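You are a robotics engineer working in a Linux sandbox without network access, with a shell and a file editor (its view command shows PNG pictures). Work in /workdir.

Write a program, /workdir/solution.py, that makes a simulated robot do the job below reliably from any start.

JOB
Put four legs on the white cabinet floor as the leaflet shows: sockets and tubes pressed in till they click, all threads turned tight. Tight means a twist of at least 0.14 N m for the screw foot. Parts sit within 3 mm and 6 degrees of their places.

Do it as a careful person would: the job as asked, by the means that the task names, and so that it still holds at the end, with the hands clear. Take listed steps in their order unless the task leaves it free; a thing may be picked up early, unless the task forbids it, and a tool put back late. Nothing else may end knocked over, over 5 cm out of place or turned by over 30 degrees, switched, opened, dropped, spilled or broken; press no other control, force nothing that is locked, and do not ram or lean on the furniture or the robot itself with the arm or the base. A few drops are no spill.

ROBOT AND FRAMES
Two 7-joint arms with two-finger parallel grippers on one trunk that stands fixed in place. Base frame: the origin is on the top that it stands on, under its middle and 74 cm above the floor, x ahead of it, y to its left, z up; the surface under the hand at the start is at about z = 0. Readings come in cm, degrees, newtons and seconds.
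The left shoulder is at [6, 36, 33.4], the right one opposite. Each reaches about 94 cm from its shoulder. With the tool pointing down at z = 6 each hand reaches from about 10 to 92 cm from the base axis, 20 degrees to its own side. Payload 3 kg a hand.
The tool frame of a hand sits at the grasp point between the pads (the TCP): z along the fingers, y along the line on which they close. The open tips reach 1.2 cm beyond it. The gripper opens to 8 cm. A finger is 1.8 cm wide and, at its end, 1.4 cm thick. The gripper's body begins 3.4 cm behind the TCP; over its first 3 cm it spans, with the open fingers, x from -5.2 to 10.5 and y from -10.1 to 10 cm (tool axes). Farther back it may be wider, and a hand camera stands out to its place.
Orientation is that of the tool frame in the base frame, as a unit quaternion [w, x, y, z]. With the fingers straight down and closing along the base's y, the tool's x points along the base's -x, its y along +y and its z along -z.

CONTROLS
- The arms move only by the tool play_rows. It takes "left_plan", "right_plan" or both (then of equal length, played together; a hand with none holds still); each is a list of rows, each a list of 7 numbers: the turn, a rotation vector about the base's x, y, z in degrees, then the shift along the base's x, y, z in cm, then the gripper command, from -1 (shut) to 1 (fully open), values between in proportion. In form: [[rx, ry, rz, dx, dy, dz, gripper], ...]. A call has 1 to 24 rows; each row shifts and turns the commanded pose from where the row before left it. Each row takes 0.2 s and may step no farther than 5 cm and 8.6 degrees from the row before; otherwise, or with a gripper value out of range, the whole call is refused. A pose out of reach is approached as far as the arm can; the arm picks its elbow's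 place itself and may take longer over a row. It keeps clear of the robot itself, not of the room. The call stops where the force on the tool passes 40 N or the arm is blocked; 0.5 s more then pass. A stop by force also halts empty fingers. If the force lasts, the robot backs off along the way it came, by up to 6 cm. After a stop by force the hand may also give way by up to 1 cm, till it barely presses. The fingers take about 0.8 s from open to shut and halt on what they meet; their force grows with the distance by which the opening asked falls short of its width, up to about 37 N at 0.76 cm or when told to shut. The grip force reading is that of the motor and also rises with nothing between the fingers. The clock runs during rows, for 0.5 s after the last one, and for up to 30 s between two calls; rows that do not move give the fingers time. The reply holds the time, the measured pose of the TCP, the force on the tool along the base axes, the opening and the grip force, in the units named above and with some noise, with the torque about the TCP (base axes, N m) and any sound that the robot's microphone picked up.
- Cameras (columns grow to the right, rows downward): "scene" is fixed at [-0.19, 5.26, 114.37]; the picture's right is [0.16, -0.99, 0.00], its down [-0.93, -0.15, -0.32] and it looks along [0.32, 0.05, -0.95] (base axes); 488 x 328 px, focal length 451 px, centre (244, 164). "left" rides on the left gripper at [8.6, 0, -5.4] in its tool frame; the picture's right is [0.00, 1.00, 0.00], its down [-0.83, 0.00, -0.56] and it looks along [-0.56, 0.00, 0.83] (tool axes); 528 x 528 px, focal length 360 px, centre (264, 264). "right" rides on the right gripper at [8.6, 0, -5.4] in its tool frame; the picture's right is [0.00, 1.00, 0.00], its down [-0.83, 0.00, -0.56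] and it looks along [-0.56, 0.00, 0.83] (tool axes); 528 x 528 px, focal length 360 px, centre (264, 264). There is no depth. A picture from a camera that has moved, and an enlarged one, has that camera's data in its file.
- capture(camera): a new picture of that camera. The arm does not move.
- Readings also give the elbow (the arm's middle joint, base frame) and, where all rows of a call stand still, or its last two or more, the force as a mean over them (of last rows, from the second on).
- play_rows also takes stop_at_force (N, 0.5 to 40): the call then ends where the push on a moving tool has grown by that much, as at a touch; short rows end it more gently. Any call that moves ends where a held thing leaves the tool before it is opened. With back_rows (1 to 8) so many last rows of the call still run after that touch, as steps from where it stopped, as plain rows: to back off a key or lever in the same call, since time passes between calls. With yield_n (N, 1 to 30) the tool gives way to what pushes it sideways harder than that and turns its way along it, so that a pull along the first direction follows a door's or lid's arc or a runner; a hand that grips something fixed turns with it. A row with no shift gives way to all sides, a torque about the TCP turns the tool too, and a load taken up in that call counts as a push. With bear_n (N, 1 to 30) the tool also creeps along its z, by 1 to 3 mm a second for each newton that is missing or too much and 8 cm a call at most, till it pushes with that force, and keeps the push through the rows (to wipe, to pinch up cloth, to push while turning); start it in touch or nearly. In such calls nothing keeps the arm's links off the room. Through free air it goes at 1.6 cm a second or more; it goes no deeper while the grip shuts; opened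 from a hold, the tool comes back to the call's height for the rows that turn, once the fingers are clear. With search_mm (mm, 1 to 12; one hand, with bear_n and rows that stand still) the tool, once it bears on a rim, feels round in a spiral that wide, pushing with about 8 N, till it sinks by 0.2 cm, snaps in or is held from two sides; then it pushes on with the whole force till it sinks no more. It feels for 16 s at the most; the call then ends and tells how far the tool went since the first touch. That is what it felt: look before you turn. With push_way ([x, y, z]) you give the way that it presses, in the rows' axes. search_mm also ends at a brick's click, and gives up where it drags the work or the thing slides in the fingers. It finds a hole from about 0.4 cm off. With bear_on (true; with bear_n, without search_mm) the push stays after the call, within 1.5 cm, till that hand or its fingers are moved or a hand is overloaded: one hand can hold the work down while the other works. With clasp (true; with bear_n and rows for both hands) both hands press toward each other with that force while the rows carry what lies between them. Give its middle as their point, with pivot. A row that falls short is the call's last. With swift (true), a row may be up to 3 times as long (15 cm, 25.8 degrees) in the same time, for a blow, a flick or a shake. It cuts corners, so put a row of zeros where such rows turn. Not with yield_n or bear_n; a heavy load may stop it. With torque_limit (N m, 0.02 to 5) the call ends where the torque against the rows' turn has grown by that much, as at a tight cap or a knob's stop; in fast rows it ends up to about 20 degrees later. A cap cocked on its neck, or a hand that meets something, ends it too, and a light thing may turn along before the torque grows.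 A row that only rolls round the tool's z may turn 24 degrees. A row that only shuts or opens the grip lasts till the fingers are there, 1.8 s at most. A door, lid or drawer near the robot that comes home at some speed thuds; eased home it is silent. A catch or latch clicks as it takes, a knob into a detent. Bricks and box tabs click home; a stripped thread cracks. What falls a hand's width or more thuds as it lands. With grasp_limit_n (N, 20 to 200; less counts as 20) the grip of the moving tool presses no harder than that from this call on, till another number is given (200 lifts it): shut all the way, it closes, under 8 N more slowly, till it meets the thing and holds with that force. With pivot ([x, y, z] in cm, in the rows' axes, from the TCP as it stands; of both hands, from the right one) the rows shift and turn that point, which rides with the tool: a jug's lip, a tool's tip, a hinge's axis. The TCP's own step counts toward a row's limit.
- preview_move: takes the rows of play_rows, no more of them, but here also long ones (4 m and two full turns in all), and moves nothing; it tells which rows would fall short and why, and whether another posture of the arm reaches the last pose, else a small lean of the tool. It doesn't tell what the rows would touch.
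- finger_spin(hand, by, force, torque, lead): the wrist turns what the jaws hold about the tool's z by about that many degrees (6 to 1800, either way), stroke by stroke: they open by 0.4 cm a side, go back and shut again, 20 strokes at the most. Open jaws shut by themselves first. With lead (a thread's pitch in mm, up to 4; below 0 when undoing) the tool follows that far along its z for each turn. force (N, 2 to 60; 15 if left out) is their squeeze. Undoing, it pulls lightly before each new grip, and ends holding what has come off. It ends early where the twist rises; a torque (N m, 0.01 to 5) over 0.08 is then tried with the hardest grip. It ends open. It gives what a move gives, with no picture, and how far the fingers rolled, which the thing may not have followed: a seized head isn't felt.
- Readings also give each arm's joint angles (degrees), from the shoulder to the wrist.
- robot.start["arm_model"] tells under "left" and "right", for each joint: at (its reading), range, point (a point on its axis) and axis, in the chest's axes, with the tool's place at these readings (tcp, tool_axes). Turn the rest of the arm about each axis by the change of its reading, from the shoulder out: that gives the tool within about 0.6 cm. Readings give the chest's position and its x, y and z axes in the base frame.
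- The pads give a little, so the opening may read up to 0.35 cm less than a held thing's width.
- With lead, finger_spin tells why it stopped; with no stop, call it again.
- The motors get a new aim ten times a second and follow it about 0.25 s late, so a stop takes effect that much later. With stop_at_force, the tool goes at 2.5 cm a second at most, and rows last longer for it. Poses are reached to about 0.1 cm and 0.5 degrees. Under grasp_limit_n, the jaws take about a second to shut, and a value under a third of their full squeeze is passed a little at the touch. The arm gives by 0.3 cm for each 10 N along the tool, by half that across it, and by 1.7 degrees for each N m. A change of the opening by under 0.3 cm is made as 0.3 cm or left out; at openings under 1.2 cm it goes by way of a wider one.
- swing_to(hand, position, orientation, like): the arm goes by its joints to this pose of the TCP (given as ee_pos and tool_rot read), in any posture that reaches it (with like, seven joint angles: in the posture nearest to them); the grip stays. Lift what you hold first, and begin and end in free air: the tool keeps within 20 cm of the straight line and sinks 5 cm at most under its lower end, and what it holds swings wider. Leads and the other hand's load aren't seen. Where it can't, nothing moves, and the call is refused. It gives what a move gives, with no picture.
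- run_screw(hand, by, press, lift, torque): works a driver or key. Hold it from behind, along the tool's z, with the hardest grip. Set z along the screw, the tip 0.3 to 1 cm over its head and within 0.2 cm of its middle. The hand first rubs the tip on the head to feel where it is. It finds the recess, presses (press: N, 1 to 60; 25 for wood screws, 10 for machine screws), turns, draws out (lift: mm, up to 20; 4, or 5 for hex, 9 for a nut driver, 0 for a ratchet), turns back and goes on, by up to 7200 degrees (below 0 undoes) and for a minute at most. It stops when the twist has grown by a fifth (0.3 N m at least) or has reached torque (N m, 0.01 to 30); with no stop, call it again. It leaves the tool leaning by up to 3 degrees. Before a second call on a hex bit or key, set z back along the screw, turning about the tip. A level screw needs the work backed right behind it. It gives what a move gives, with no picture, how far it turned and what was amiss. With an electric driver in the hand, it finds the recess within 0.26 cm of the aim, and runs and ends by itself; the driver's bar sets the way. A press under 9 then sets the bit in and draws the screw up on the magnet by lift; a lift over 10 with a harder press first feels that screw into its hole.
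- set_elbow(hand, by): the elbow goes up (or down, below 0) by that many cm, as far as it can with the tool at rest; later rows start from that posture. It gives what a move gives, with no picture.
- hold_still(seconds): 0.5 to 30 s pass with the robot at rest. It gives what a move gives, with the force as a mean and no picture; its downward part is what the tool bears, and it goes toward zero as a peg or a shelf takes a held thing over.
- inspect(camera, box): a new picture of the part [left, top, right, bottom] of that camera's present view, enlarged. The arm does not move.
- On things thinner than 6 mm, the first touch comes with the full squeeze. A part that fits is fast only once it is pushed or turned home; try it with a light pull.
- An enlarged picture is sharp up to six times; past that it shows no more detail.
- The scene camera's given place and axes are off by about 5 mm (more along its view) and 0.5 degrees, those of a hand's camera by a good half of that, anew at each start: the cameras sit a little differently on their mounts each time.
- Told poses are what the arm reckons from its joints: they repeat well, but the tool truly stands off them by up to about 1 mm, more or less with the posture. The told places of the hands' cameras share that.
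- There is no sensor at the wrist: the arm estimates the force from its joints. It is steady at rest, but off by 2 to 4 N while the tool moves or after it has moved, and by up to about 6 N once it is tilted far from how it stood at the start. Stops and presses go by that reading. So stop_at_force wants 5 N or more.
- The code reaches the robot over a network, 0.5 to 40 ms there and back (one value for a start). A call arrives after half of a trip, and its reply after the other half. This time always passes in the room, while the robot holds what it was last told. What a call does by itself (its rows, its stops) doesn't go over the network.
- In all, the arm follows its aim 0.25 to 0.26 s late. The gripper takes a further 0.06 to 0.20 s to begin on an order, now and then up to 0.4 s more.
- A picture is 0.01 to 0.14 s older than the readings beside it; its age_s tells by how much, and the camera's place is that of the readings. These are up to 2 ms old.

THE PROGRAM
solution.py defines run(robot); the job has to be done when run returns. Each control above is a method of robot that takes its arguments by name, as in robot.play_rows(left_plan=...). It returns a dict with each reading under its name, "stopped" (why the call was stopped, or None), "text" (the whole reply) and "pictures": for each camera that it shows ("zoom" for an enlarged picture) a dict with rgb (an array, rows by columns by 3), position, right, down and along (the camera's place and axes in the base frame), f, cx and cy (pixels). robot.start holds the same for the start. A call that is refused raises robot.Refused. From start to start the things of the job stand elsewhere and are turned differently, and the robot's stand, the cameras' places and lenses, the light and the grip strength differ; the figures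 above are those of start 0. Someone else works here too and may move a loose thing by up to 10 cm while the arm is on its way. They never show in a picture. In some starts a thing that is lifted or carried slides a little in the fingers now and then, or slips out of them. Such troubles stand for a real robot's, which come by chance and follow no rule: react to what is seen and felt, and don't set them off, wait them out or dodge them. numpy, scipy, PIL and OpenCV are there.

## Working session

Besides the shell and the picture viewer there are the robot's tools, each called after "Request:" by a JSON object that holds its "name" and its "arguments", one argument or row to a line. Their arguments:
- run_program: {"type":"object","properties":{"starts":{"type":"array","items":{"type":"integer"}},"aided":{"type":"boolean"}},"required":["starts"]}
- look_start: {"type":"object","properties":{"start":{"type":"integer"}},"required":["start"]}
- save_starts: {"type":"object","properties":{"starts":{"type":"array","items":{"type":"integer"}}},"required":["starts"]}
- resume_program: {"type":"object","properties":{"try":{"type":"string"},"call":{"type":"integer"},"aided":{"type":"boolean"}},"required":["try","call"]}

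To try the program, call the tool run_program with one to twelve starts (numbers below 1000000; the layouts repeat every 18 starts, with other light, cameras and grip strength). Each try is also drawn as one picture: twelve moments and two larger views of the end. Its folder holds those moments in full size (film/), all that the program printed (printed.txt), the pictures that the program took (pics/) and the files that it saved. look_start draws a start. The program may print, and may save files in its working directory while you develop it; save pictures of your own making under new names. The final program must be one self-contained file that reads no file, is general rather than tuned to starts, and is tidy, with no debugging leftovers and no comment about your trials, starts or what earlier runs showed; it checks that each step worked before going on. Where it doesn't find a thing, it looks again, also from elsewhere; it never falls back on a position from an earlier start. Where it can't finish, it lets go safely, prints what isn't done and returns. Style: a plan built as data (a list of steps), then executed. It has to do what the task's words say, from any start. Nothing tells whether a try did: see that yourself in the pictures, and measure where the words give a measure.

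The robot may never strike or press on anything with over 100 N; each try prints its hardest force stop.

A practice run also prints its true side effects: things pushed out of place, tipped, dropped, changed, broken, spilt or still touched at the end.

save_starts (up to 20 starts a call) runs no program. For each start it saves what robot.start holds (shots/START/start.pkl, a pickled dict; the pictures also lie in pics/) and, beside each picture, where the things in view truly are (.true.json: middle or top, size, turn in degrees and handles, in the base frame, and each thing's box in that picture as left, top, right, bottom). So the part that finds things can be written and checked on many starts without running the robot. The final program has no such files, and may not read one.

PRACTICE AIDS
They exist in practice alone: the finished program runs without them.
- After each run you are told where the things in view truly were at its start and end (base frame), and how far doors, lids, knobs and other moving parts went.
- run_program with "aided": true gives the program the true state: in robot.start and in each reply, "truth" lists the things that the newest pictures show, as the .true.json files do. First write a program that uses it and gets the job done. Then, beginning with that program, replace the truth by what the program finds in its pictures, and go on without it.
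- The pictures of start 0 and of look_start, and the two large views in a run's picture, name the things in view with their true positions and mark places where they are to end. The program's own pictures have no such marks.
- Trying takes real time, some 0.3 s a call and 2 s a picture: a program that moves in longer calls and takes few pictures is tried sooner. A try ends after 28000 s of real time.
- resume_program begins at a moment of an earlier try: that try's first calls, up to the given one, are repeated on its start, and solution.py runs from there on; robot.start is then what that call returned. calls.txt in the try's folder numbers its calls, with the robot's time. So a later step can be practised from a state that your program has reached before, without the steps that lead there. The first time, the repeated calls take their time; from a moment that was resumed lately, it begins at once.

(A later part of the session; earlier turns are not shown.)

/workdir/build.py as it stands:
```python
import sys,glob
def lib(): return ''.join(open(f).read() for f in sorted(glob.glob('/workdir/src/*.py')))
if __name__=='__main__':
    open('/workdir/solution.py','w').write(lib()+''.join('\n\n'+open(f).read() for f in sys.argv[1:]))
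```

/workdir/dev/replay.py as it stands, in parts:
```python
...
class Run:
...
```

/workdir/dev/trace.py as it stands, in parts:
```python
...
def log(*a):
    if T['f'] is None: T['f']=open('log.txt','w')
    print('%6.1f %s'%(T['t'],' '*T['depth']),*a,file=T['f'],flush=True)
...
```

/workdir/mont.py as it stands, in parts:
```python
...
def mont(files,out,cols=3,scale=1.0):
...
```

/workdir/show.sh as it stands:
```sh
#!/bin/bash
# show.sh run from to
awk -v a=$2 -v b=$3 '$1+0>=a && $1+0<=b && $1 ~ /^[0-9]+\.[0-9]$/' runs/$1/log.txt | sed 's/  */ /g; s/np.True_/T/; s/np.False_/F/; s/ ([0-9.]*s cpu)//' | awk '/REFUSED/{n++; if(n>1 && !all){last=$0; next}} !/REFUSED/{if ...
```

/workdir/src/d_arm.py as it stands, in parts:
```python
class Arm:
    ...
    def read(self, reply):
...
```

```bash
cd /workdir && cat dev/trace.py; cat dev/replay.py; cat mont.py
```

```text
import pickle, time, sys, traceback
np.set_printoptions(suppress=True,precision=2,linewidth=200)
T={'t':0,'views':[],'n':0,'truth':[],'f':None,'depth':0}
def log(*a):
    if T['f'] is None: T['f']=open('log.txt','w')
    print('%6.1f %s'%(T['t'],' '*T['depth']),*a,file=T['f'],flush=True)
def pd(p): return '%s %s t%d q%.2f'%(p.kind.name,p.middle,round(tilt_of(p.pose)),p.quality)
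def td(p):
    ts=[t for t in T['truth'] if t['name'].endswith(p.kind.name)]
    if not ts: return ''
    t=min(ts,key=lambda t:np.linalg.norm(p.middle-t['centre']))
    return 'err %s tilt %.1f/%s'%(p.middle-t['centre'],tilt_of(p.pose),t['tilt'])
def gd(g):
    if not g: return '-'
    W=g.part.pose@g.tool; G=np.linalg.inv(g.hold); k=np.hypot(*G[:2,3])/max(np.hypot(*G[:2,2]),1e-6) if np.hypot(*G[:2,2])>0.01 else .3
    return '%s %s %s c%.1f w%.1f z%.1f s%.1f p%d slant%d o%.1f'%(g.arm.name,pd(g.part),'fit' if g.fitting else 'ASIDE',g.cost,g.width,G[2,3]+k*G[2,2],k-.3,round(angle_between(G[:3,2],-UP)*np.sign(G[2,0]+1e-6)),round(angle_between(W[:3,2],-UP)),g.opening)
_call=Arm.call
def call(self,control,**k):
    r=_call(self,control,**k); T['t']=r.get('time',T['t']); T['n']+=1
    ex=[l for l in r.get('text','').splitlines() if l.startswith(('heard','stopped','fingers','strokes')) or 'since' in l]
    opts={a:b for a,b in k.items() if a not in('left_plan','right_plan','hand','position','orientation','like','seconds')}
    if control=='finger_spin': log('spin',self.name,self.joints.round(),self.tool[2,3].round(2),[l[:110] for l in r['text'].splitlines() if 'roll' in l][:1])
    elif ex or r.get('stopped'):
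        log('.',control[:6],list(opts.values())[:2],self.tool[:3,3],'F',self.force,'o%.2f'%self.opening,[e.replace('the force on the tool changed by as much as was asked','felt').replace('tool went since the first touch','went').split(';')[0][:70] for e in ex] or r.get('stopped') or '')
    return r
Arm.call=call
_sw=Arm.swing
def swing(self,q):
    q0=self.joints; ok=_sw(self,q); T['n']+=ok
    if not ok: log('REFUSED',q0.round(),q.round())
    elif np.abs(self.joints-q).max()>20: log('OFF POSTURE',self.joints.round(),q.round())
    return ok
Arm.swing=swing
def snapshot(space):
    S=lambda s:s and (s.pose,s.half,s.rounding)
    return dict(floor=space.floor,bench=S(space.bench),screen=S(space.screen),furniture=[S(s) for s in space.furniture],leaflet=[S(s) for s in space.leaflet],misses=list(space.misses),
        parts=[(p.kind.name,p.pose.copy(),p.fitted,p.quality) for p in space.parts],
        arms=[dict(joints=a.joints,tool=a.tool,opening=a.opening,camera_error=a.camera_error,white=a.white,hold=a.hold,gripped=a.gripped,grip=a.grip,load=space.parts.index(a.load) if a.load in space.parts else None) for a in space.arms])
class Spy:
    def __init__(s,r): s.r=r
    def __getattr__(s,n): return getattr(s.r,n)
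    def capture(s,**k):
        r=s.r.capture(**k); T['n']+=1; T['truth']=r.get('truth') or []; T['pic']={a:b for a,b in r['pictures'][k['camera']].items() if a!='rgb'}; return r
_take=take_view
def take_view(space,arm):
    v=_take(space,arm); v.k=len(T['views'])
    T['views'].append(dict(by=sys._getframe(1).f_code.co_name,arm=arm.name,pic=T['pic'],truth=T['truth'],state=snapshot(space),t=T['t'],n=T['n']))
    return v
def wrap(name,before=None,after=None):
    f=globals()[name]
    def g(*a,**k):
        if before: log(name,before(*a,**k))
        t0=time.process_time(); T['depth']+=1
        try: r=f(*a,**k)
        except Setback as e:
            if not hasattr(e,'told'): e.told=1; log('SETBACK in',name,':',e,'view',len(T['views'])-1,'call',T['n'])
            raise
        finally: T['depth']-=1
        if after: log(name,'->',after(r,*a,**k),'(%.1fs cpu)'%(time.process_time()-t0))
        return r
    globals()[name]=g
    for s in PLAN:
        if s.action is f: s.action=g
        s.arguments=tuple(g if x is f else x for x in s.arguments)
wrap('note_parts',after=lambda r,space,views:'views %s\n'%[v.k for v in views]+'\n'.join('            '+pd(p) for p in space.loose()))
wrap('calibrate',after=lambda r,views,fl:(r[0][:3,3],len(r[1]),np.std(r[1]).round(2)))
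wrap('next_grasp',after=lambda r,*a:gd(r))
wrap('recognise',after=lambda r,space,part,views:(r,[v.k for v in views],pd(part),td(part),'last %.2f'%fit(part,views[-1:],space.things(but=part),reaches=(0.2,))[1]))
wrap('reach_for')
_mv=Arm.move
def move(self,goal,*a,**k):
    r=_mv(self,goal,*a,**k); who=sys._getframe(1).f_code.co_name
    if who=='ease': log('EASE',self.joints.round())
    elif not r and not self.is_at(goal,0.45): log('SHORT',who,self.name,difference(self.tool,goal)[0],self.joints.round())
    return r
Arm.move=move
_ot=Arm.open_to
def open_to(self,w):
    _ot(self,w)
    if w==0: log('shut o%.2f'%self.opening)
Arm.open_to=open_to
wrap('pick_up',before=lambda space,g:gd(g),after=lambda r,space,g:'o%.2f'%g.arm.opening)
def lad(r,space,arm):
    T['views'][-1]['hold']=arm.hold
    v=T['last']; return 'SLID '*(arm.gripped is arm.hold)+'v%d moved %.2f hold %s axis %s q%.2f %s'%(len(T['views'])-1,r,arm.hold[:3,3],arm.hold[:3,2],fit(arm.load,[v],space.things(),reaches=(0.2,),by_colour=False)[1],td(arm.load))
_t2=take_view
def take_view(space,arm):
    T['last']=_t2(space,arm); T['views'][-1]['by']=sys._getframe(1).f_code.co_name; return T['last']
wrap('look_at_load',after=lad)
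wrap('carry'); wrap('lay_aside',before=lambda *a:'',after=lambda r,*a:'')
_db=draw_back
def draw_back(arm,opening):
    if arm.load: log('let go',pd(arm.load),'tool',arm.tool[:3,3]); T['views'][-1].setdefault('letgo',[]).append((arm.tool,arm.hold))
    _db(arm,opening)
wrap('put_in',after=lambda r,*a:(r.fitted,pd(r)))
wrap('check_in_place',after=lambda r,space,part,places,views:([v.k for v in views],pd(part),np.array(offsets_from(places,part.pose)),td(part)))
wrap('press_home',before=lambda *a:''); wrap('screw_tight',before=lambda *a:'')
wrap('fit_part',before=lambda space,kind,leg,f:'======== %s %s call %d'%(kind.name,leg,T['n']))
_of=offsets_from
def offsets_from(places,where):
    r=_of(places,where)
    if sys._getframe(1).f_code.co_name=='check_legs': log('final',where[:3,3],np.array(r),'q%.2f'%sys._getframe(1).f_locals['quality'])
    return r
wrap('check_legs',before=lambda *a:'',after=lambda *a:'ok'); wrap('survey',before=lambda *a:'')
wrap('take_bearings',after=lambda r,space:(space.bench.low,space.bench.high))
_run=run
def run(robot):
    try: _run(Spy(robot))
    except Exception: log(traceback.format_exc()); print(traceback.format_exc())
    finally:
        log('END cpu %.0f'%time.process_time(),'views',len(T['views']))
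        pickle.dump(dict(start={k:v for k,v in robot.start.items() if k!='pictures'},views=T['views']),open('trace.pkl','wb'))
import build,sys,pickle,glob,time,json; exec(build.lib()); exec(open('/workdir/dev/data.py').read())
class Run:
    def __init__(s,name):
        s.path=sorted(glob.glob('/workdir/runs/*'+name))[-1]; s.d=pickle.load(open(s.path+'/trace.pkl','rb')); s.views=s.d['views']
        s.pics=[f for f in sorted(glob.glob(s.path+'/pics/*.png'),key=lambda f:int(f.split('/')[-1].split('_')[0])) if not f.split('/')[-1].startswith('000_')]
    def space(s,k):
        st=s.views[k]['state']; r=Stub(); r.start=s.d['start']; w=Workspace(r); S=lambda v:v and Solid(*v)
        w.floor=st['floor']; w.bench=S(st['bench']); w.screen=S(st['screen']); w.furniture=[S(v) for v in st['furniture']]; w.leaflet=[S(v) for v in st['leaflet']]; w.misses=list(st['misses'])
        w.parts=[Part([q for q in KINDS if q.name==n][0],P.copy(),f,q) for n,P,f,q in st['parts']]
        for a,e in zip(w.arms,st['arms']):
            for key in('joints','tool','opening','camera_error','white','hold','grip'): setattr(a,key,e[key])
            a.load=None if e['load'] is None else w.parts[e['load']]
        for a,e in zip(w.arms,st['arms']): a.gripped=e.get('gripped',e['hold'])
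        return w
    def view(s,k,w=None,like=None):
        own=s.space(k); e=s.views[k]; a=own.arms[e['arm']=='right']; p=dict(e['pic']); p['rgb']=np.asarray(Image.open(s.pics[k]).convert('RGB'))
        v=View(p,a,own.other(a)); v.k=k; v.e=e; w=w or own; v.arm=w.arms[e['arm']=='right']
        if v.arm.white is not None: v.rate_pixels(w.floor,w.bench,w.leaflet)
        return w,v
    def truth(s,k,p):
        ts=[t for t in s.views[k]['truth'] if t['name'].endswith(p.kind.name)]
        return min(ts,key=lambda t:np.linalg.norm(p.middle-t['centre'])) if ts else None
def overlay(v,p,occ=(),crop=(84,168,444,528),z=1.4):
    im=255*np.clip(v.rgb/255,0,1)**0.6; M=np.array([[z,0,-z*crop[0]],[0,z,-z*crop[1]]]); im=cv2.warpAffine(im,M,(int(z*(crop[2]-crop[0])),int(z*(crop[3]-crop[1]))),flags=cv2.INTER_CUBIC)
    o=Outline(p,v,list(occ))
    for q,out in zip(v.project(place_points(p.pose,o.points))*z+M[:,2],o.outer): cv2.circle(im,tuple(np.round(q*8).astype(int)),10,(255,0,0) if out else (0,255,255),-1,shift=3)
    cv2.putText(im,'v%d'%v.k,(4,16),0,0.6,(255,255,0),2)
    return im
import sys
from PIL import Image, ImageDraw
def mont(files,out,cols=3,scale=1.0):
    ims=[Image.open(f).convert('RGB') for f in files]
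    w=int(max(i.width for i in ims)*scale);h=int(max(i.height for i in ims)*scale)
    rows=(len(ims)+cols-1)//cols
    W=Image.new('RGB',(w*cols,h*rows))
    for j,im in enumerate(ims):
        im=im.resize((int(im.width*scale),int(im.height*scale)),Image.LANCZOS)
        ImageDraw.Draw(im).text((3,3),files[j].split('/')[-1],fill=(255,255,0))
        W.paste(im,((j%cols)*w,(j//cols)*h))
    W.save(out)
if __name__=='__main__':
    mont(sys.argv[4:],sys.argv[1],int(sys.argv[2]),float(sys.argv[3]))
```

```bash
cd /workdir && cat > t.py <<'E'
exec(open('dev/replay.py').read())
r=Run('027_start2')
for k in range(36,58):
    e=r.views[k]
    print(k,e['t'],e['by'],e['arm'])
    for t in e['truth']:
        n=t['name']
        c=np.array(t.get('centre',t.get('top',[0,0,0])))
        if 'floor' in n or ('socket' in n or 'tube' in n) and abs(c[0]-28.7)<10 and abs(c[1]-2)<14 and c[2]>3.8:
            print('     ',n,c,t.get('tilt'),t.get('turn',t.get('yaw')))
print(r.views[40]['truth'][0])
E
OMP_NUM_THREADS=1 python t.py 2>&1 | head -150; cat runs/027_start2/printed.txt | head -30
```

```text
36 286.8 look_at_load left
      leg socket [36.2 -9.5  4.3] 0 -90.0
      leg socket [21.1 -9.5  6.1] 0 -90.0
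      leg socket [21.2 13.5  4.3] 0 -90.0
      leg socket [36.2 13.5  4.3] 0 -90.0
      cabinet floor [28.7  2.   2.4] 0 -90.0
37 312.5 look_closely right
      leg socket [36.2 -9.5  4.3] 0 -90.0
      leg socket [21.2 -9.5  4.3] 0 -90.0
      leg socket [21.2 13.5  4.3] 0 -90.0
      leg socket [36.2 13.5  4.3] 0 -90.0
      cabinet floor [28.7  2.   2.4] 0 -90.0
38 317.1 look_closely right
      leg socket [36.2 -9.5  4.3] 0 -90.0
      leg socket [21.2 -9.5  4.3] 0 -90.0
      leg socket [21.2 13.5  4.3] 0 -90.0
      leg socket [36.2 13.5  4.3] 0 -90.0
      cabinet floor [28.7  2.   2.4] 0 -90.0
39 322.0 reach_for right
      leg socket [36.2 -9.5  4.3] 0 -90.0
      leg socket [21.2 -9.5  4.3] 0 -90.0
      leg socket [21.2 13.5  4.3] 0 -90.0
      leg socket [36.2 13.5  4.3] 0 -90.0
      cabinet floor [28.7  2.   2.4] 0 -90.0
40 338.2 look_at_load right
      leg socket [36.2 -9.5  4.3] 0 -90.0
      leg socket [21.2 -9.5  4.3] 0 -90.0
      leg socket [21.2 13.5  4.3] 0 -90.0
      leg socket [36.2 13.5  4.3] 0 -90.0
      leg tube [36.1 -9.4 14.1] 1 112.0
      cabinet floor [28.7  2.   2.4] 0 -90.0
41 340.4 look_at_load right
      leg socket [36.2 -9.5  4.3] 0 -90.0
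      leg socket [21.2 -9.5  4.3] 0 -90.0
      leg socket [21.2 13.5  4.3] 0 -90.0
      leg socket [36.2 13.5  4.3] 0 -90.0
      leg tube [36.1 -9.4 11.2] 0 113.0
      cabinet floor [28.7  2.   2.4] 0 -90.0
42 363.0 look_at_load right
      leg socket [36.2 -9.5  4.3] 0 -90.0
      leg socket [21.2 -9.5  4.3] 0 -90.0
      leg socket [21.2 13.5  4.3] 0 -90.0
      leg socket [36.2 13.5  4.3] 0 -90.0
      leg tube [36.1 -9.5  8.4] 2 118.0
      cabinet floor [28.7  2.   2.4] 0 -90.0
43 377.2 stand_over right
      leg socket [36.2 -9.5  4.3] 0 -90.0
      leg socket [21.2 -9.5  4.3] 0 -90.0
      leg socket [21.2 13.5  4.3] 0 -90.0
      leg socket [36.2 13.5  4.3] 0 -90.0
      leg tube [36.2 -9.5  8.4] 0 119.0
      cabinet floor [28.7  2.   2.4] 0 -90.0
44 401.6 look_closely left
      leg socket [36.2 -9.5  4.3] 0 -90.0
      leg socket [21.2 -9.5  4.3] 0 -90.0
      leg socket [21.2 13.5  4.3] 0 -90.0
      leg socket [36.2 13.5  4.3] 0 -90.0
      leg tube [36.2 -9.5  8.3] 0 119.0
      cabinet floor [28.7  2.   2.4] 0 -90.0
45 405.8 look_closely left
      leg socket [36.2 -9.5  4.3] 0 -90.0
      leg socket [21.2 -9.5  4.3] 0 -90.0
      leg socket [21.2 13.5  4.3] 0 -90.0
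      leg socket [36.2 13.5  4.3] 0 -90.0
      leg tube [36.2 -9.5  8.3] 0 119.0
      cabinet floor [28.7  2.   2.4] 0 -90.0
46 412.2 reach_for left
      leg socket [36.2 -9.5  4.3] 0 -90.0
      leg socket [21.2 -9.5  4.3] 0 -90.0
      leg socket [21.2 13.5  4.3] 0 -90.0
      leg socket [36.2 13.5  4.3] 0 -90.0
      leg tube [36.2 -9.5  8.3] 0 119.0
      cabinet floor [28.7  2.   2.4] 0 -90.0
47 431.3 look_at_load left
      leg socket [36.2 -9.5  4.3] 0 -90.0
      leg socket [21.2 -9.5  4.3] 0 -90.0
      leg socket [21.2 13.5  4.3] 0 -90.0
      leg socket [36.2 13.5  4.3] 0 -90.0
      leg tube [36.2 -9.5  8.3] 0 119.0
48 443.2 look_closely left
      leg socket [36.2 -9.5  4.3] 0 -90.0
      leg socket [21.2 -9.5  4.3] 0 -90.0
      leg socket [21.2 13.5  4.3] 0 -90.0
      leg socket [36.2 13.5  4.3] 0 -90.0
      leg tube [36.2 -9.5  8.3] 0 119.0
49 446.0 look_closely left
      leg socket [36.2 -9.5  4.3] 0 -90.0
      leg socket [21.2 -9.5  4.3] 0 -90.0
      leg socket [21.2 13.5  4.3] 0 -90.0
      leg socket [36.2 13.5  4.3] 0 -90.0
      leg tube [36.2 -9.5  8.3] 0 119.0
50 450.7 reach_for left
      leg socket [36.2 -9.5  4.3] 0 -90.0
      leg socket [21.2 -9.5  4.3] 0 -90.0
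      leg socket [21.2 13.5  4.3] 0 -90.0
      leg socket [36.2 13.5  4.3] 0 -90.0
      leg tube [36.2 -9.5  8.3] 0 119.0
51 456.6 reach_for left
      leg socket [36.2 -9.5  4.3] 0 -90.0
      leg socket [21.2 -9.5  4.3] 0 -90.0
      leg socket [21.2 13.5  4.3] 0 -90.0
      leg socket [36.2 13.5  4.3] 0 -90.0
      leg tube [36.2 -9.5  8.3] 0 119.0
52 462.6 reach_for left
      leg socket [36.2 -9.5  4.3] 0 -90.0
      leg socket [21.2 -9.5  4.3] 0 -90.0
      leg socket [21.2 13.5  4.3] 0 -90.0
      leg socket [36.2 13.5  4.3] 0 -90.0
      leg tube [36.2 -9.5  8.3] 0 119.0
53 478.6 look_at_load left
      leg socket [36.2 -9.5  4.3] 0 -90.0
      leg socket [21.2 -9.5  4.3] 0 -90.0
      leg socket [21.2 13.5  4.3] 0 -90.0
      leg socket [36.2 13.5  4.3] 0 -90.0
      leg tube [36.2 -9.5  8.3] 0 119.0
      leg tube [36.1 13.6 13.9] 1 60.0
      cabinet floor [28.7  2.   2.4] 0 -90.0
54 481.1 look_at_load left
      leg socket [36.2 -9.5  4.3] 0 -90.0
      leg socket [21.2 -9.5  4.3] 0 -90.0
      leg socket [21.2 13.5  4.3] 0 -90.0
      leg socket [36.2 13.5  4.3] 0 -90.0
      leg tube [36.2 -9.5  8.3] 0 119.0
      leg tube [36.1 13.6 11.2] 1 60.0
      cabinet floor [28.7  2.   2.4] 0 -90.0
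55 494.1 look_at_load left
      leg socket [36.2 -9.5  4.3] 0 -90.0
      leg socket [21.2 -9.5  4.3] 0 -90.0
      leg socket [21.2 13.5  4.3] 0 -90.0
      leg socket [36.2 13.5  4.3] 0 -90.0
      leg tube [36.2 -9.5  8.3] 0 119.0
      leg tube [36.4 13.6  9.5] 5 60.0
      cabinet floor [28.7  2.   2.4] 0 -90.0
56 498.6 look_at_load left
      leg socket [36.2 -9.4  4.5] 2 -90.0
      leg socket [21.2 -9.4  4.6] 2 -90.0
      leg socket [21.1 13.5  5.4] 2 -90.0
      leg socket [36.1 13.6  5.4] 2 -90.0
      leg tube [36.2 -9.5  8.5] 2 120.0
      leg tube [36.1 13.5 14. ] 2 60.0
      cabinet floor [28.6  2.2  3.1] 2 -90.0
57 501.1 look_at_load left
      leg socket [36.2 -9.4  4.5] 2 -90.0
      leg socket [21.2 -9.4  4.6] 2 -90.0
      leg socket [21.1 13.5  5.4] 2 -90.0
      leg socket [36.1 13.6  5.4] 2 -90.0
      leg tube [36.2 -9.5  8.5] 2 120.0
      leg tube [36.1 13.6 11.3] 2 60.0
      cabinet floor [28.6  2.2  3.1] 2 -90.0
{'name': 'leg socket', 'centre': [36.2, -9.5, 4.3], 'size': [5.2, 8.2, 4.2], 'yaw': -90.0, 'tilt': 0, 'foot_top_z': [2.3, 6.4]}
Setback in "press in the near left tube": the tube did not go into its place.
Setback in "press in the near left tube": the tube did not go into its place.
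Setback in "press in the near left tube": the tube did not go into its place.
Setback in "press in the near left tube": the tube did not go into its place.
Setback in "press in the near left tube": the tube did not go into its place.
Setback in "press in the near left tube": the left arm was stopped on its way: stopped (left hand): the held thing left the tool; the commanded pose is now the measured one.
Setback in "press in the near left tube": the fingers did not close on the tube as planned.
Not done: press in the near left tube; press in the near right tube; screw in the far right foot; screw in the far left foot; screw in the near left foot; screw in the near right foot; check the legs.
```

```bash
cd /workdir && cat > t_ins.py <<'E'
import re,glob,sys
for f in sorted(sum([glob.glob('runs/%s_*/log.txt'%p) for p in sys.argv[2:]],[])):
    L=open(f).read().splitlines(); kind=None
    for i,l in enumerate(L):
        m=re.search(r'======== (\w+)',l)
        if m: kind=m.group(1)
        if kind==sys.argv[1] and re.search(r'play_r \[(30|9), 4\]',l):
            j=i-1
            while 'look_at_load' not in L[j]: j-=1
            err=re.search(r'err (\[.*?\])',L[j]); ax=re.search(r'axis (\[.*?\])',L[j]).group(1)
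            pre=L[i-1] if 'play_r' in L[i-1] else ''
            num=lambda s:[float(x) for x in re.findall(r'-?\d+\.?\d*',s)]
            went=re.search(r'went: (\[.*?\])',l); why=re.search(r'hand\): (.*?)[\'"]',l)
            nxt=L[i+1]
            e2=re.search(r'err (\[.*?\]) tilt (\S+)',nxt); lg=[x for x in L[i+1:i+3] if 'let go' in x]
            print(f.split('/')[1][4:].ljust(8),l.split()[0].rjust(6),'ax%5.2f'%num(ax)[2],'err',err and num(err.group(1))[:2],'pre',(re.search(r'F (\[.*?\])',pre).group(1).replace('  ',' ') if pre else '-'),'SNAPPRE'*('snap' in pre),went and went.group(1),'SNAP'*('snap' in l),why and why.group(1)[:22],e2 and e2.group(2),'' if lg else 'NOT IN')
E
python t_ins.py tube 027 | grep -v "start2 .* [5-9][0-9][0-9]\.\|start2 .*1[0-9][0-9][0-9]\." | cut -c1-170
```

```text
start10   443.0 ax-1.00 err [-0.03, 0.06] pre [-1.1 1.1 -1.1]  [-0.06, -0.05, -0.18] SNAP it sank and bears agai None 
start10   493.9 ax-0.71 err [-0.06, 0.04] pre [-0.4 2.3 0.5]  [0.04, 0.05, -0.13] SNAP it sank and bears agai None 
start10   546.8 ax-0.71 err [-0.12, 0.04] pre [ 4.8 -3.3 0. ]  [-0.09, -0.07, -0.15] SNAP it sank and bears agai None 
start10   643.0 ax-0.51 err [-0.0, 0.06] pre [ 4. -1.7 4.1]  [-0.16, -0.09, -1.89] SNAP it sank and bears agai None 
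start11   375.2 ax-1.00 err [-0.13, -0.03] pre [-1.4 1. -1.8]  [-0.03, -0.04, -0.15] SNAP it sank and bears agai None 
start11   447.5 ax-0.71 err [-0.01, -0.0] pre [-0.6 -1.2 -2.4]  [-0.06, -0.04, -0.01]  None 0.7/0 
start11   527.5 ax-0.50 err [-0.08, -0.1] pre [-0.5 -1.7 -3.9]  [-0.03, -0.04, -0.12] SNAP it sank and bears agai None 
start12   409.4 ax-0.25 err [-0.08, 0.12] pre [-2. -2.9 -0.9]  [-0.11, -0.03, -0.62]  it sank and bears agai 2.8/3 
start12   551.0 ax-0.14 err [-0.18, 0.09] pre [-2.7 -1.2 -1.7]  [-0.09, -0.1, -0.12] SNAP it sank and bears agai None 
start12   607.6 ax-0.25 err [0.01, -0.1] pre [-0.6 -0.7 -1.4]  [0.07, -0.01, -0.17] SNAP it sank and bears agai None 
start12   658.3 ax-0.50 err [0.13, 0.03] pre [-0.2 -1.9 -1.3]  [0.02, -0.03, -1.96] SNAP it sank and bears agai None 
start14   334.9 ax-1.00 err [-0.04, -0.08] pre [-1.3 -0.3 1.6]  [-0.03, 0.02, -0.15] SNAP it sank and bears agai None 
start14   404.1 ax-0.50 err [-0.02, 0.13] pre [-1.8 3.6 3.2]  [-0.03, 0.09, -0.01]  None 0.3/0 
start14   483.9 ax-0.97 err [-0.06, 0.01] pre [-0.6 1.  2.5]  [0.02, -0.04, -0.11] SNAP it sank and bears agai None 
start14   671.3 ax-0.00 err [-0.05, 0.05] pre [0.7 1.4 0.5]  [-0.04, 0.01, -0.15] SNAP it sank and bears agai None 
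start15   352.8 ax-0.50 err [-0.01, 0.05] pre [-0.6 -0.2 -2.1]  [-0.01, -0.11, 0.01]  it sank and bears agai 0.2/0 
start15   436.5 ax-0.71 err [0.01, -0.14] pre [-0.5 -0.8 -0.4]  [0.06, -0.02, -1.95] SNAP it sank and bears agai None 
start15   545.8 ax 0.00 err [-0.06, -0.04] pre [-0.2 -3.7 -0.2]  [0.08, -0.29, -0.01]  None 1.8/2 
start15   654.4 ax-0.71 err [-0.04, 0.06] pre [-0.2 0.5 0.8]  [-0.03, -0.02, -0.12] SNAP it sank and bears agai None 
start16   439.1 ax-1.00 err [0.07, 0.07] pre [ 0.2 -1.1 2.9]  [-0.05, 0.08, -0.15] SNAP it sank and bears agai None 
start16   487.4 ax-0.97 err [0.03, -0.01] pre [ 1.1 -0.2 0.8]  [0.01, -0.03, -1.95] SNAP it sank and bears agai None 
start16   584.7 ax-0.26 err [0.03, 0.02] pre [-1. -0.8 5.2]  [0.04, 0.01, -0.17] SNAP it sank and bears agai None 
start16   902.5 ax-0.71 err [0.13, -0.09] pre [ 0.9 -2.8 1.4]  [0.04, -0.09, -0.03]  None 0.5/1 
start17   347.6 ax-1.00 err [-0.04, -0.04] pre [-1.3 0.4 0.9]  [0.01, 0.05, -0.15] SNAP it sank and bears agai None 
start17   462.3 ax-0.96 err [-0.11, 0.03] pre [ 0.8 -0.1 0.3]  [-0.09, 0.05, -1.97] SNAP it sank and bears agai None 
start17   516.4 ax-0.50 err [0.05, -0.04] pre [ 1.1 4.3 -0.5]  [-0.06, -0.03, -0.15] SNAP it sank and bears agai None 
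start17   573.6 ax-0.17 err [0.01, 0.04] pre [3. 2.2 0.4]  [-0.02, -0.1, 0.01]  it sank and bears agai 1.5/2 
start2    362.0 ax 0.00 err [0.09, -0.03] pre [ 0.6 -1.  1.9]  [-0.22, -0.15, -0.03]  None 1.6/2 
start2    493.0 ax-0.50 err [0.07, -0.09] pre [-0.5 3.  2.7]  [0.4, 0.19, -0.76]  it sank and bears agai 2.6/5 NOT IN
start4    302.2 ax-0.96 err [-0.21, -0.18] pre [-0.1 -1.6 0.4]  [-0.1, -0.12, -2.01] SNAP it sank and bears agai None 
start4    349.0 ax-0.97 err [-0.2, -0.04] pre [ 0.5 -1.1 -0.9]  [-0.17, -0.05, -0.12] SNAP it sank and bears agai None 
start4    401.1 ax-0.25 err [0.02, -0.03] pre [-0.4 -1.4 2.1]  [0.04, 0.05, -0.2] SNAP it sank and bears agai None 
start4    491.4 ax-0.49 err [0.01, -0.02] pre [ 1. -2.1 0.5]  [-0.03, 0.0, -0.13] SNAP it sank and bears agai None 
start8    323.2 ax-0.25 err [-0.0, 0.08] pre [-1.4 1.5 1. ]  [-0.14, 0.02, -0.13] SNAP it sank and bears agai None 
start8    369.9 ax-0.71 err [-0.05, 0.07] pre [ 3. -1.2 0.5]  [-0.05, -0.09, -2.02] SNAP it sank and bears agai None 
start8    433.6 ax-0.24 err [0.05, -0.05] pre [ 0.7 4.6 -0.7]  [0.06, -0.06, -0.16] SNAP it sank and bears agai None 
start8    482.0 ax-0.50 err [-0.02, 0.01] pre [3.1 0.5 2.7]  [-0.02, -0.03, -1.68]  it sank and bears agai 1.0/0 
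```

```bash
cd /workdir && ./show.sh 027_start13 150 620 190 | grep -v "look_at_load -> v.* moved 0.0\|recognise -> (T" | head -70; grep -n -A12 "note_parts" runs/027_start13/log.txt | tail -14
```

```text
 152.4 pick_up -> o3.67
 156.3 look_at_load -> SLID v25 moved 1.29 hold [-0.67 0. 2.82] axis [ 0.27 0.02 -0.96] q0.98 err [-0.22 0.1 0.03] tilt 1.3/1
 165.3 . play_r [6] [41.22 13.54 8.26] F [ 1.2 1.8 -1.5] o3.67 ['stopped in row 4 (right hand): felt']
 168.3 . play_r [30, 4] [41.18 13.51 7.45] F [ 1.2 1.6 -2.8] o3.67 ['the right went: [-0.02, -0.04, -0.81]', 'stopped in row 3 (right hand): it sank and bears again, or is held fro']
 169.3 let go socket [41.08 13.58 4.55] t0 q1.06 tool [41.17 13.51 7.42]
 174.5 put_in -> (False, 'socket [41.11 13.62 4.49] t0 q1.06')
 174.5 press_home 
 182.4 check_in_place -> ([29], 'socket [41.03 13.56 4.55] t1 q0.91', array([0.1 , 0.18, 0.7 ]), 'err [-0.27 0.06 0.05] tilt 0.7/0')
 187.5 . play_r [6] [41.08 13.67 7.77] F [ 1.1 0.1 -2.1] o2.33 ['stopped in row 8 (left hand): felt']
 190.9 . play_r [] [41.07 13.66 7.64] F [ 1.8 -0.8 -1.7] o2.35 ['heard: snap', 'stopped in row 15 (left hand): the force on the tool passed its limit ']
 192.7 fit_part ======== socket [-7.5 11.5 0. ] call 136
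 192.7 next_grasp -> right socket [ 36.3 -39.88 2.87] t13 q0.93 fit c2.5 w3.9 z1.4 s-0.0 p30 slant41 o6.1
 213.7 pick_up right socket [ 36.33 -39.85 2.92] t13 q0.88 fit c2.7 w3.9 z1.4 s0.0 p15 slant27 o6.1
 221.0 shut o3.72
 224.3 pick_up -> o3.72
 240.1 . play_r [6] [26.13 13.6 7.08] F [ 0.1 0.2 -0.3] o3.72 ['stopped in row 4 (right hand): felt']
 243.0 . play_r [30, 4] [26.1 13.45 6.06] F [ 0.4 -0.3 0.2] o3.72 ['the right went: [-0.05, -0.1, -0.97]', 'heard: snap', 'stopped in row 3 (right hand): it sank and bears again, or is held 
 243.0 let go socket [26.09 13.44 4.39] t0 q0.88 tool [26.1 13.45 6.06]
 247.4 put_in -> (True, 'socket [26.11 13.62 4.37] t0 q0.88')
 247.4 fit_part ======== socket [ -7.5 -11.5 0. ] call 171
 247.4 next_grasp -> left socket [ 20.52 -35.1 3.59] t25 q0.85 ASIDE c8.5 w3.9 z1.8 s0.5 p-45 slant26 o6.1
 272.2 pick_up left socket [ 20.58 -35.3 3.57] t24 q0.75 ASIDE c8.9 w3.9 z1.8 s0.5 p-45 slant27 o6.1
 279.2 shut o3.78
 282.9 pick_up -> o3.78
 282.9 lay_aside 
 292.0 look_at_load -> v38 moved 0.12 hold [1.37 0. 2.08] axis [-0.71 -0. -0.7 ] q0.78 err [ 0.02 -0.03 0.03] tilt 25.4/26
 296.6 . play_r [5] [62.46 28.61 4.46] F [-0.6 -3.6 -1.8] o3.78 ['stopped in row 10 (left hand): felt']
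 296.6 let go socket [62.99 29.02 2.07] t25 q0.75 tool [62.46 28.61 4.46]
 300.8 lay_aside ->
 300.8 next_grasp -> left socket [62.98 29.02 2.06] t25 q0.75 fit c1.8 w3.9 z1.4 s0.0 p-30 slant5 o6.1
 313.1 pick_up left socket [62.98 29.15 2.08] t25 q0.96 fit c1.6 w3.9 z1.4 s0.0 p-30 slant5 o6.1
 321.7 shut o3.82
 325.0 pick_up -> o3.82
 325.0 SETBACK in carry : the socket slipped out of the fingers view 41 call 217
 325.0 survey 
 361.1 note_parts -> views [42, 43, 44, 45, 46, 47, 48, 49, 50, 51]
 361.1 fit_part ======== socket [ -7.5 -11.5 0. ] call 248
 361.1 next_grasp -> left socket [50.6 24.06 4.09] t101 q0.48 ASIDE c6.9 w3.9 z1.4 s0.5 p-90 slant11 o6.1
 382.4 pick_up left socket [50.5 24.05 4. ] t103 q0.69 ASIDE c6.9 w3.9 z1.4 s0.5 p-90 slant13 o6.1
 389.2 shut o3.78
 392.6 pick_up -> o3.78
 392.6 lay_aside 
 397.5 look_at_load -> v55 moved 0.11 hold [1.39 0. 0.89] axis [-1. -0. 0.01] q0.88 err [-0.13 0.01 0.05] tilt 104.3/105
 402.4 . play_r [5] [61.63 29. 3. ] F [ 2.3 0.1 -0.7] o3.78 ['stopped in row 10 (left hand): felt']
 402.4 let go socket [60.07 29.01 2.47] t104 q0.69 tool [61.63 29. 3. ]
 406.6 lay_aside ->
 406.6 next_grasp -> left socket [60.07 29.01 2.46] t104 q0.69 ASIDE c5.4 w3.9 z1.4 s-0.0 p-60 slant44 o6.1
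 417.5 pick_up left socket [60.06 28.97 2.46] t103 q0.77 ASIDE c5.2 w3.9 z1.4 s-0.0 p-60 slant43 o6.1
 425.5 shut o3.80
 428.8 pick_up -> o3.80
 428.8 lay_aside 
 428.8 SETBACK in carry : the socket slipped out of the fingers view 58 call 290
 428.8 survey 
 463.5 note_parts -> views [59, 60, 61, 62, 63, 64, 65, 66, 67, 68]
 463.5 fit_part ======== socket [ -7.5 -11.5 0. ] call 321
 463.5 SETBACK in next_grasp : no socket lies so that it can be grasped view 68 call 321
 463.5 survey 
 500.4 note_parts -> views [69, 70, 71, 72, 73, 74, 75, 76, 77, 78]
 500.4 fit_part ======== socket [ -7.5 -11.5 0. ] call 352
 500.4 SETBACK in next_grasp : no socket lies so that it can be grasped view 78 call 352
 500.4 survey 
 537.1 note_parts -> views [79, 80, 81, 82, 83, 84, 85, 86, 87, 88]
 537.1 fit_part ======== socket [ -7.5 -11.5 0. ] call 383
 537.1 SETBACK in next_grasp : no socket lies so that it can be grasped view 88 call 383
 537.1 survey 
 572.8 note_parts -> views [89, 90, 91, 92, 93, 94, 95, 96, 97, 98]
 572.8 fit_part ======== socket [ -7.5 -11.5 0. ] call 414
 572.8 SETBACK in next_grasp : no socket lies so that it can be grasped view 98 call 414
 572.8 survey 
 609.1 note_parts -> views [99, 100, 101, 102, 103, 104, 105, 106, 107, 108]
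163- 572.8  survey 
164: 609.1   note_parts -> views [99, 100, 101, 102, 103, 104, 105, 106, 107, 108]
165-            tube [ 37.85 -32.8    5.55] t1 q1.03
166-            tube [ 37.84 -22.37   5.48] t0 q1.00
167-            foot [ 49.69 -34.11   3.91] t1 q0.82
168-            foot [30.72 56.28  2.61] t178 q0.80
169-            foot [ 46.41 -22.24   3.65] t6 q0.77
170-            tube [42.24 24.02  3.29] t93 q0.73
171-            socket [54.02 21.66  2.2 ] t179 q0.64
172-            foot [39.63 34.01  3.35] t11 q0.51
173-            tube [46.49 48.11  2.68] t102 q0.38 (7.8s cpu)
174- 609.1  fit_part ======== socket [ -7.5 -11.5   0. ] call 445
175- 609.1     SETBACK in next_grasp : no socket lies so that it can be grasped view 108 call 445
176- 609.1  END cpu 98 views 109
```

```bash
cd /workdir && grep -n "SETBACK\|next_grasp\|====" runs/027_start11/log.txt | cut -c1-170 | head -40; grep -n -A12 "note_parts" runs/027_start11/log.txt | grep "note_parts\|tube" | cut -c1-150 | head -40
```

```text
16:  65.8  fit_part ======== socket [  7.5 -11.5   0. ] call 60
17:  65.8    next_grasp -> right socket [28.   26.48  3.82] t2 q1.11 fit c1.4 w3.9 z0.9 s0.0 p0 slant2 o6.1 (3.9s cpu)
29: 125.5  fit_part ======== socket [ 7.5 11.5  0. ] call 86
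30: 125.5    next_grasp -> right socket [ 35.97 -41.77   2.91] t13 q0.95 fit c1.8 w3.9 z0.9 s0.0 p-15 slant28 o6.1 (2.5s cpu)
43: 174.9  fit_part ======== socket [-7.5 11.5  0. ] call 116
44: 174.9    next_grasp -> right socket [27.97 36.95  3.89] t1 q0.83 fit c2.0 w3.9 z1.4 s0.0 p-15 slant15 o6.1 (1.5s cpu)
56: 219.7  fit_part ======== socket [ -7.5 -11.5   0. ] call 145
57: 219.7    next_grasp -> left socket [ 24.15 -35.47   3.77] t4 q0.77 fit c2.9 w3.9 z1.4 s0.0 p-30 slant28 o6.1 (1.0s cpu)
58: 234.4     SETBACK in recognise : a tube no longer lies where it was seen view 33 call 154
70: 265.9  fit_part ======== socket [ -7.5 -11.5   0. ] call 185
71: 265.9    next_grasp -> left socket [ 24.28 -35.54   3.67] t4 q0.98 fit c2.9 w3.9 z1.4 s0.0 p-30 slant27 o6.1 (0.9s cpu)
83: 322.5  fit_part ======== tube [  7.5 -11.5   0. ] call 216
84: 322.5    next_grasp -> right tube [37.98 26.5   5.44] t0 q0.95 fit c1.3 w3.4 z2.0 s0.0 p0 slant0 o5.6 (3.2s cpu)
96: 379.9  fit_part ======== tube [ 7.5 11.5  0. ] call 249
97: 379.9    next_grasp -> right tube [ 49.93 -47.94   1.97] t89 q0.52 fit c3.2 w3.4 z2.0 s0.0 p-45 slant44 o5.6 (1.1s cpu)
116: 472.6  fit_part ======== tube [-7.5 11.5  0. ] call 303
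117: 472.6    next_grasp -> right tube [26.73 45.34  3.32] t93 q0.67 fit c6.9 w3.4 z1.0 s-0.0 p60 slant33 o5.6 (0.8s cpu)
130: 531.8  fit_part ======== tube [ -7.5 -11.5   0. ] call 334
131: 531.8     SETBACK in next_grasp : no tube lies so that it can be grasped view 66 call 334
139: 567.5  fit_part ======== tube [ -7.5 -11.5   0. ] call 365
140: 567.5     SETBACK in next_grasp : no tube lies so that it can be grasped view 76 call 365
148: 610.8  fit_part ======== tube [ -7.5 -11.5   0. ] call 396
149: 610.8     SETBACK in next_grasp : no tube was found view 86 call 396
158: 648.1  fit_part ======== tube [ -7.5 -11.5   0. ] call 427
159: 648.1     SETBACK in next_grasp : no tube was found view 96 call 427
167: 685.0  fit_part ======== tube [ -7.5 -11.5   0. ] call 458
168: 685.0     SETBACK in next_grasp : no tube lies so that it can be grasped view 106 call 458
176: 727.7  fit_part ======== tube [ -7.5 -11.5   0. ] call 489
177: 727.7     SETBACK in next_grasp : no tube was found view 116 call 489
185: 765.4  fit_part ======== tube [ -7.5 -11.5   0. ] call 520
186: 765.4     SETBACK in next_grasp : no tube lies so that it can be grasped view 126 call 520
2:  65.8   note_parts -> views [1, 2, 3, 4, 5, 6, 7, 8, 9, 10, 11, 12, 13, 14, 15, 16]
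10-            tube [37.96 26.53  5.54] t1 q0.77
11-            tube [27.19 45.37  3.32] t94 q0.71
13-            tube [ 19.5  -20.21   3.3 ] t91 q0.58
14-            tube [ 50.29 -48.06   1.51] t91 q0.49 (9.5s cpu)
60: 265.9   note_parts -> views [34, 35, 36, 37, 38, 39, 40, 41, 42, 43]
62-            tube [37.98 26.5   5.44] t0 q0.95
66-            tube [26.73 45.34  3.32] t93 q0.67
68-            tube [ 49.93 -47.94   1.97] t89 q0.52
69-            tube [ 2.67 -6.54  2.04] t94 q0.42 (7.0s cpu)
133: 567.5   note_parts -> views [67, 68, 69, 70, 71, 72, 73, 74, 75, 76]
138-            tube [ 2.53 -6.44  1.67] t87 q0.50 (7.1s cpu)
139- 567.5  fit_part ======== tube [ -7.5 -11.5   0. ] call 365
140- 567.5     SETBACK in next_grasp : no tube lies so that it can be grasped view 76 call 365
142: 610.8   note_parts -> views [77, 78, 79, 80, 81, 82, 83, 84, 85, 86]
148- 610.8  fit_part ======== tube [ -7.5 -11.5   0. ] call 396
149- 610.8     SETBACK in next_grasp : no tube was found view 86 call 396
151: 648.1   note_parts -> views [87, 88, 89, 90, 91, 92, 93, 94, 95, 96]
158- 648.1  fit_part ======== tube [ -7.5 -11.5   0. ] call 427
159- 648.1     SETBACK in next_grasp : no tube was found view 96 call 427
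161: 685.0   note_parts -> views [97, 98, 99, 100, 101, 102, 103, 104, 105, 106]
166-            tube [ 2.44 -6.49  1.73] t98 q0.41 (7.9s cpu)
167- 685.0  fit_part ======== tube [ -7.5 -11.5   0. ] call 458
168- 685.0     SETBACK in next_grasp : no tube lies so that it can be grasped view 106 call 458
170: 727.7   note_parts -> views [107, 108, 109, 110, 111, 112, 113, 114, 115, 116]
176- 727.7  fit_part ======== tube [ -7.5 -11.5   0. ] call 489
177- 727.7     SETBACK in next_grasp : no tube was found view 116 call 489
179: 765.4   note_parts -> views [117, 118, 119, 120, 121, 122, 123, 124, 125, 126]
184-            tube [ 2.52 -6.46  1.66] t87 q0.46 (5.5s cpu)
185- 765.4  fit_part ======== tube [ -7.5 -11.5   0. ] call 520
186- 765.4     SETBACK in next_grasp : no tube lies so that it can be grasped view 126 call 520
```

```bash
cd /workdir && cat > t.py <<'E'
exec(open('dev/replay.py').read())
r=Run('027_start11')
last=None
for k,e in enumerate(r.views[:60]):
    ts=[(tuple(t['centre']),t['tilt'],t['yaw']) for t in e['truth'] if 'tube' in t['name'] and t['centre'][0]<23 and t['centre'][1]<0 and t['centre'][2]<4]
    if ts!=last: print(k,e['t'],e['by'],e['arm'],ts)
    last=ts
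E
OMP_NUM_THREADS=1 python t.py; ./show.sh 027_start11 205 240 170; ls runs/027_start11/film; python - <<'E'
import sys; sys.path.insert(0,'/workdir')
from mont import mont
import glob
p=sorted(glob.glob('/workdir/runs/027_start11/pics/*.png'),key=lambda f:int(f.split('/')[-1].split('_')[0]))
p=[f for f in p if not f.split('/')[-1].startswith('000_')]
mont([p[k] for k in (32,33,38,43,71,76)],'/workdir/pics/m1.png',3,0.85)
E
```

```text
0 7.3 view_from left [((19.6, -20.2, 3.2), 90, 116.0)]
20 107.0 look_at_load right [((2.5, -6.3, 1.7), 90, 135.0)]
 207.7 look_at_load -> SLID v31 moved 0.16 hold [ 0.34 -0. 1.38] axis [-0.27 -0. -0.96] q0.91 err [-0.09 -0. -0.01] tilt 0.6/1
 212.8 . play_r [6] [26.25 13.47 6.69] F [ 0.1 1. -1.3] o3.90 ['stopped in row 4 (right hand): felt']
 215.2 . play_r [30, 4] [26.24 13.44 5.78] F [-2.4 -2.6 0. ] o3.90 ['the right went: [0.01, -0.03, -0.9]', 'heard: snap', 'stopped in row 3 (right hand): it sank and bear
 215.2 let go socket [26.2 13.45 4.36] t1 q0.83 tool [26.24 13.44 5.78]
 219.7 put_in -> (True, 'socket [26.18 13.5 4.37] t0 q0.83')
 219.7 fit_part ======== socket [ -7.5 -11.5 0. ] call 145
 219.7 next_grasp -> left socket [ 24.15 -35.47 3.77] t4 q0.77 fit c2.9 w3.9 z1.4 s0.0 p-30 slant28 o6.1
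 234.4 SETBACK in recognise : a tube no longer lies where it was seen view 33 call 154
 234.4 survey 
00_0s.png
01_24s.png
02_62s.png
03_106s.png
04_137s.png
05_190s.png
06_237s.png
07_337s.png
08_419s.png
09_528s.png
10_737s.png
11_777s.png
```

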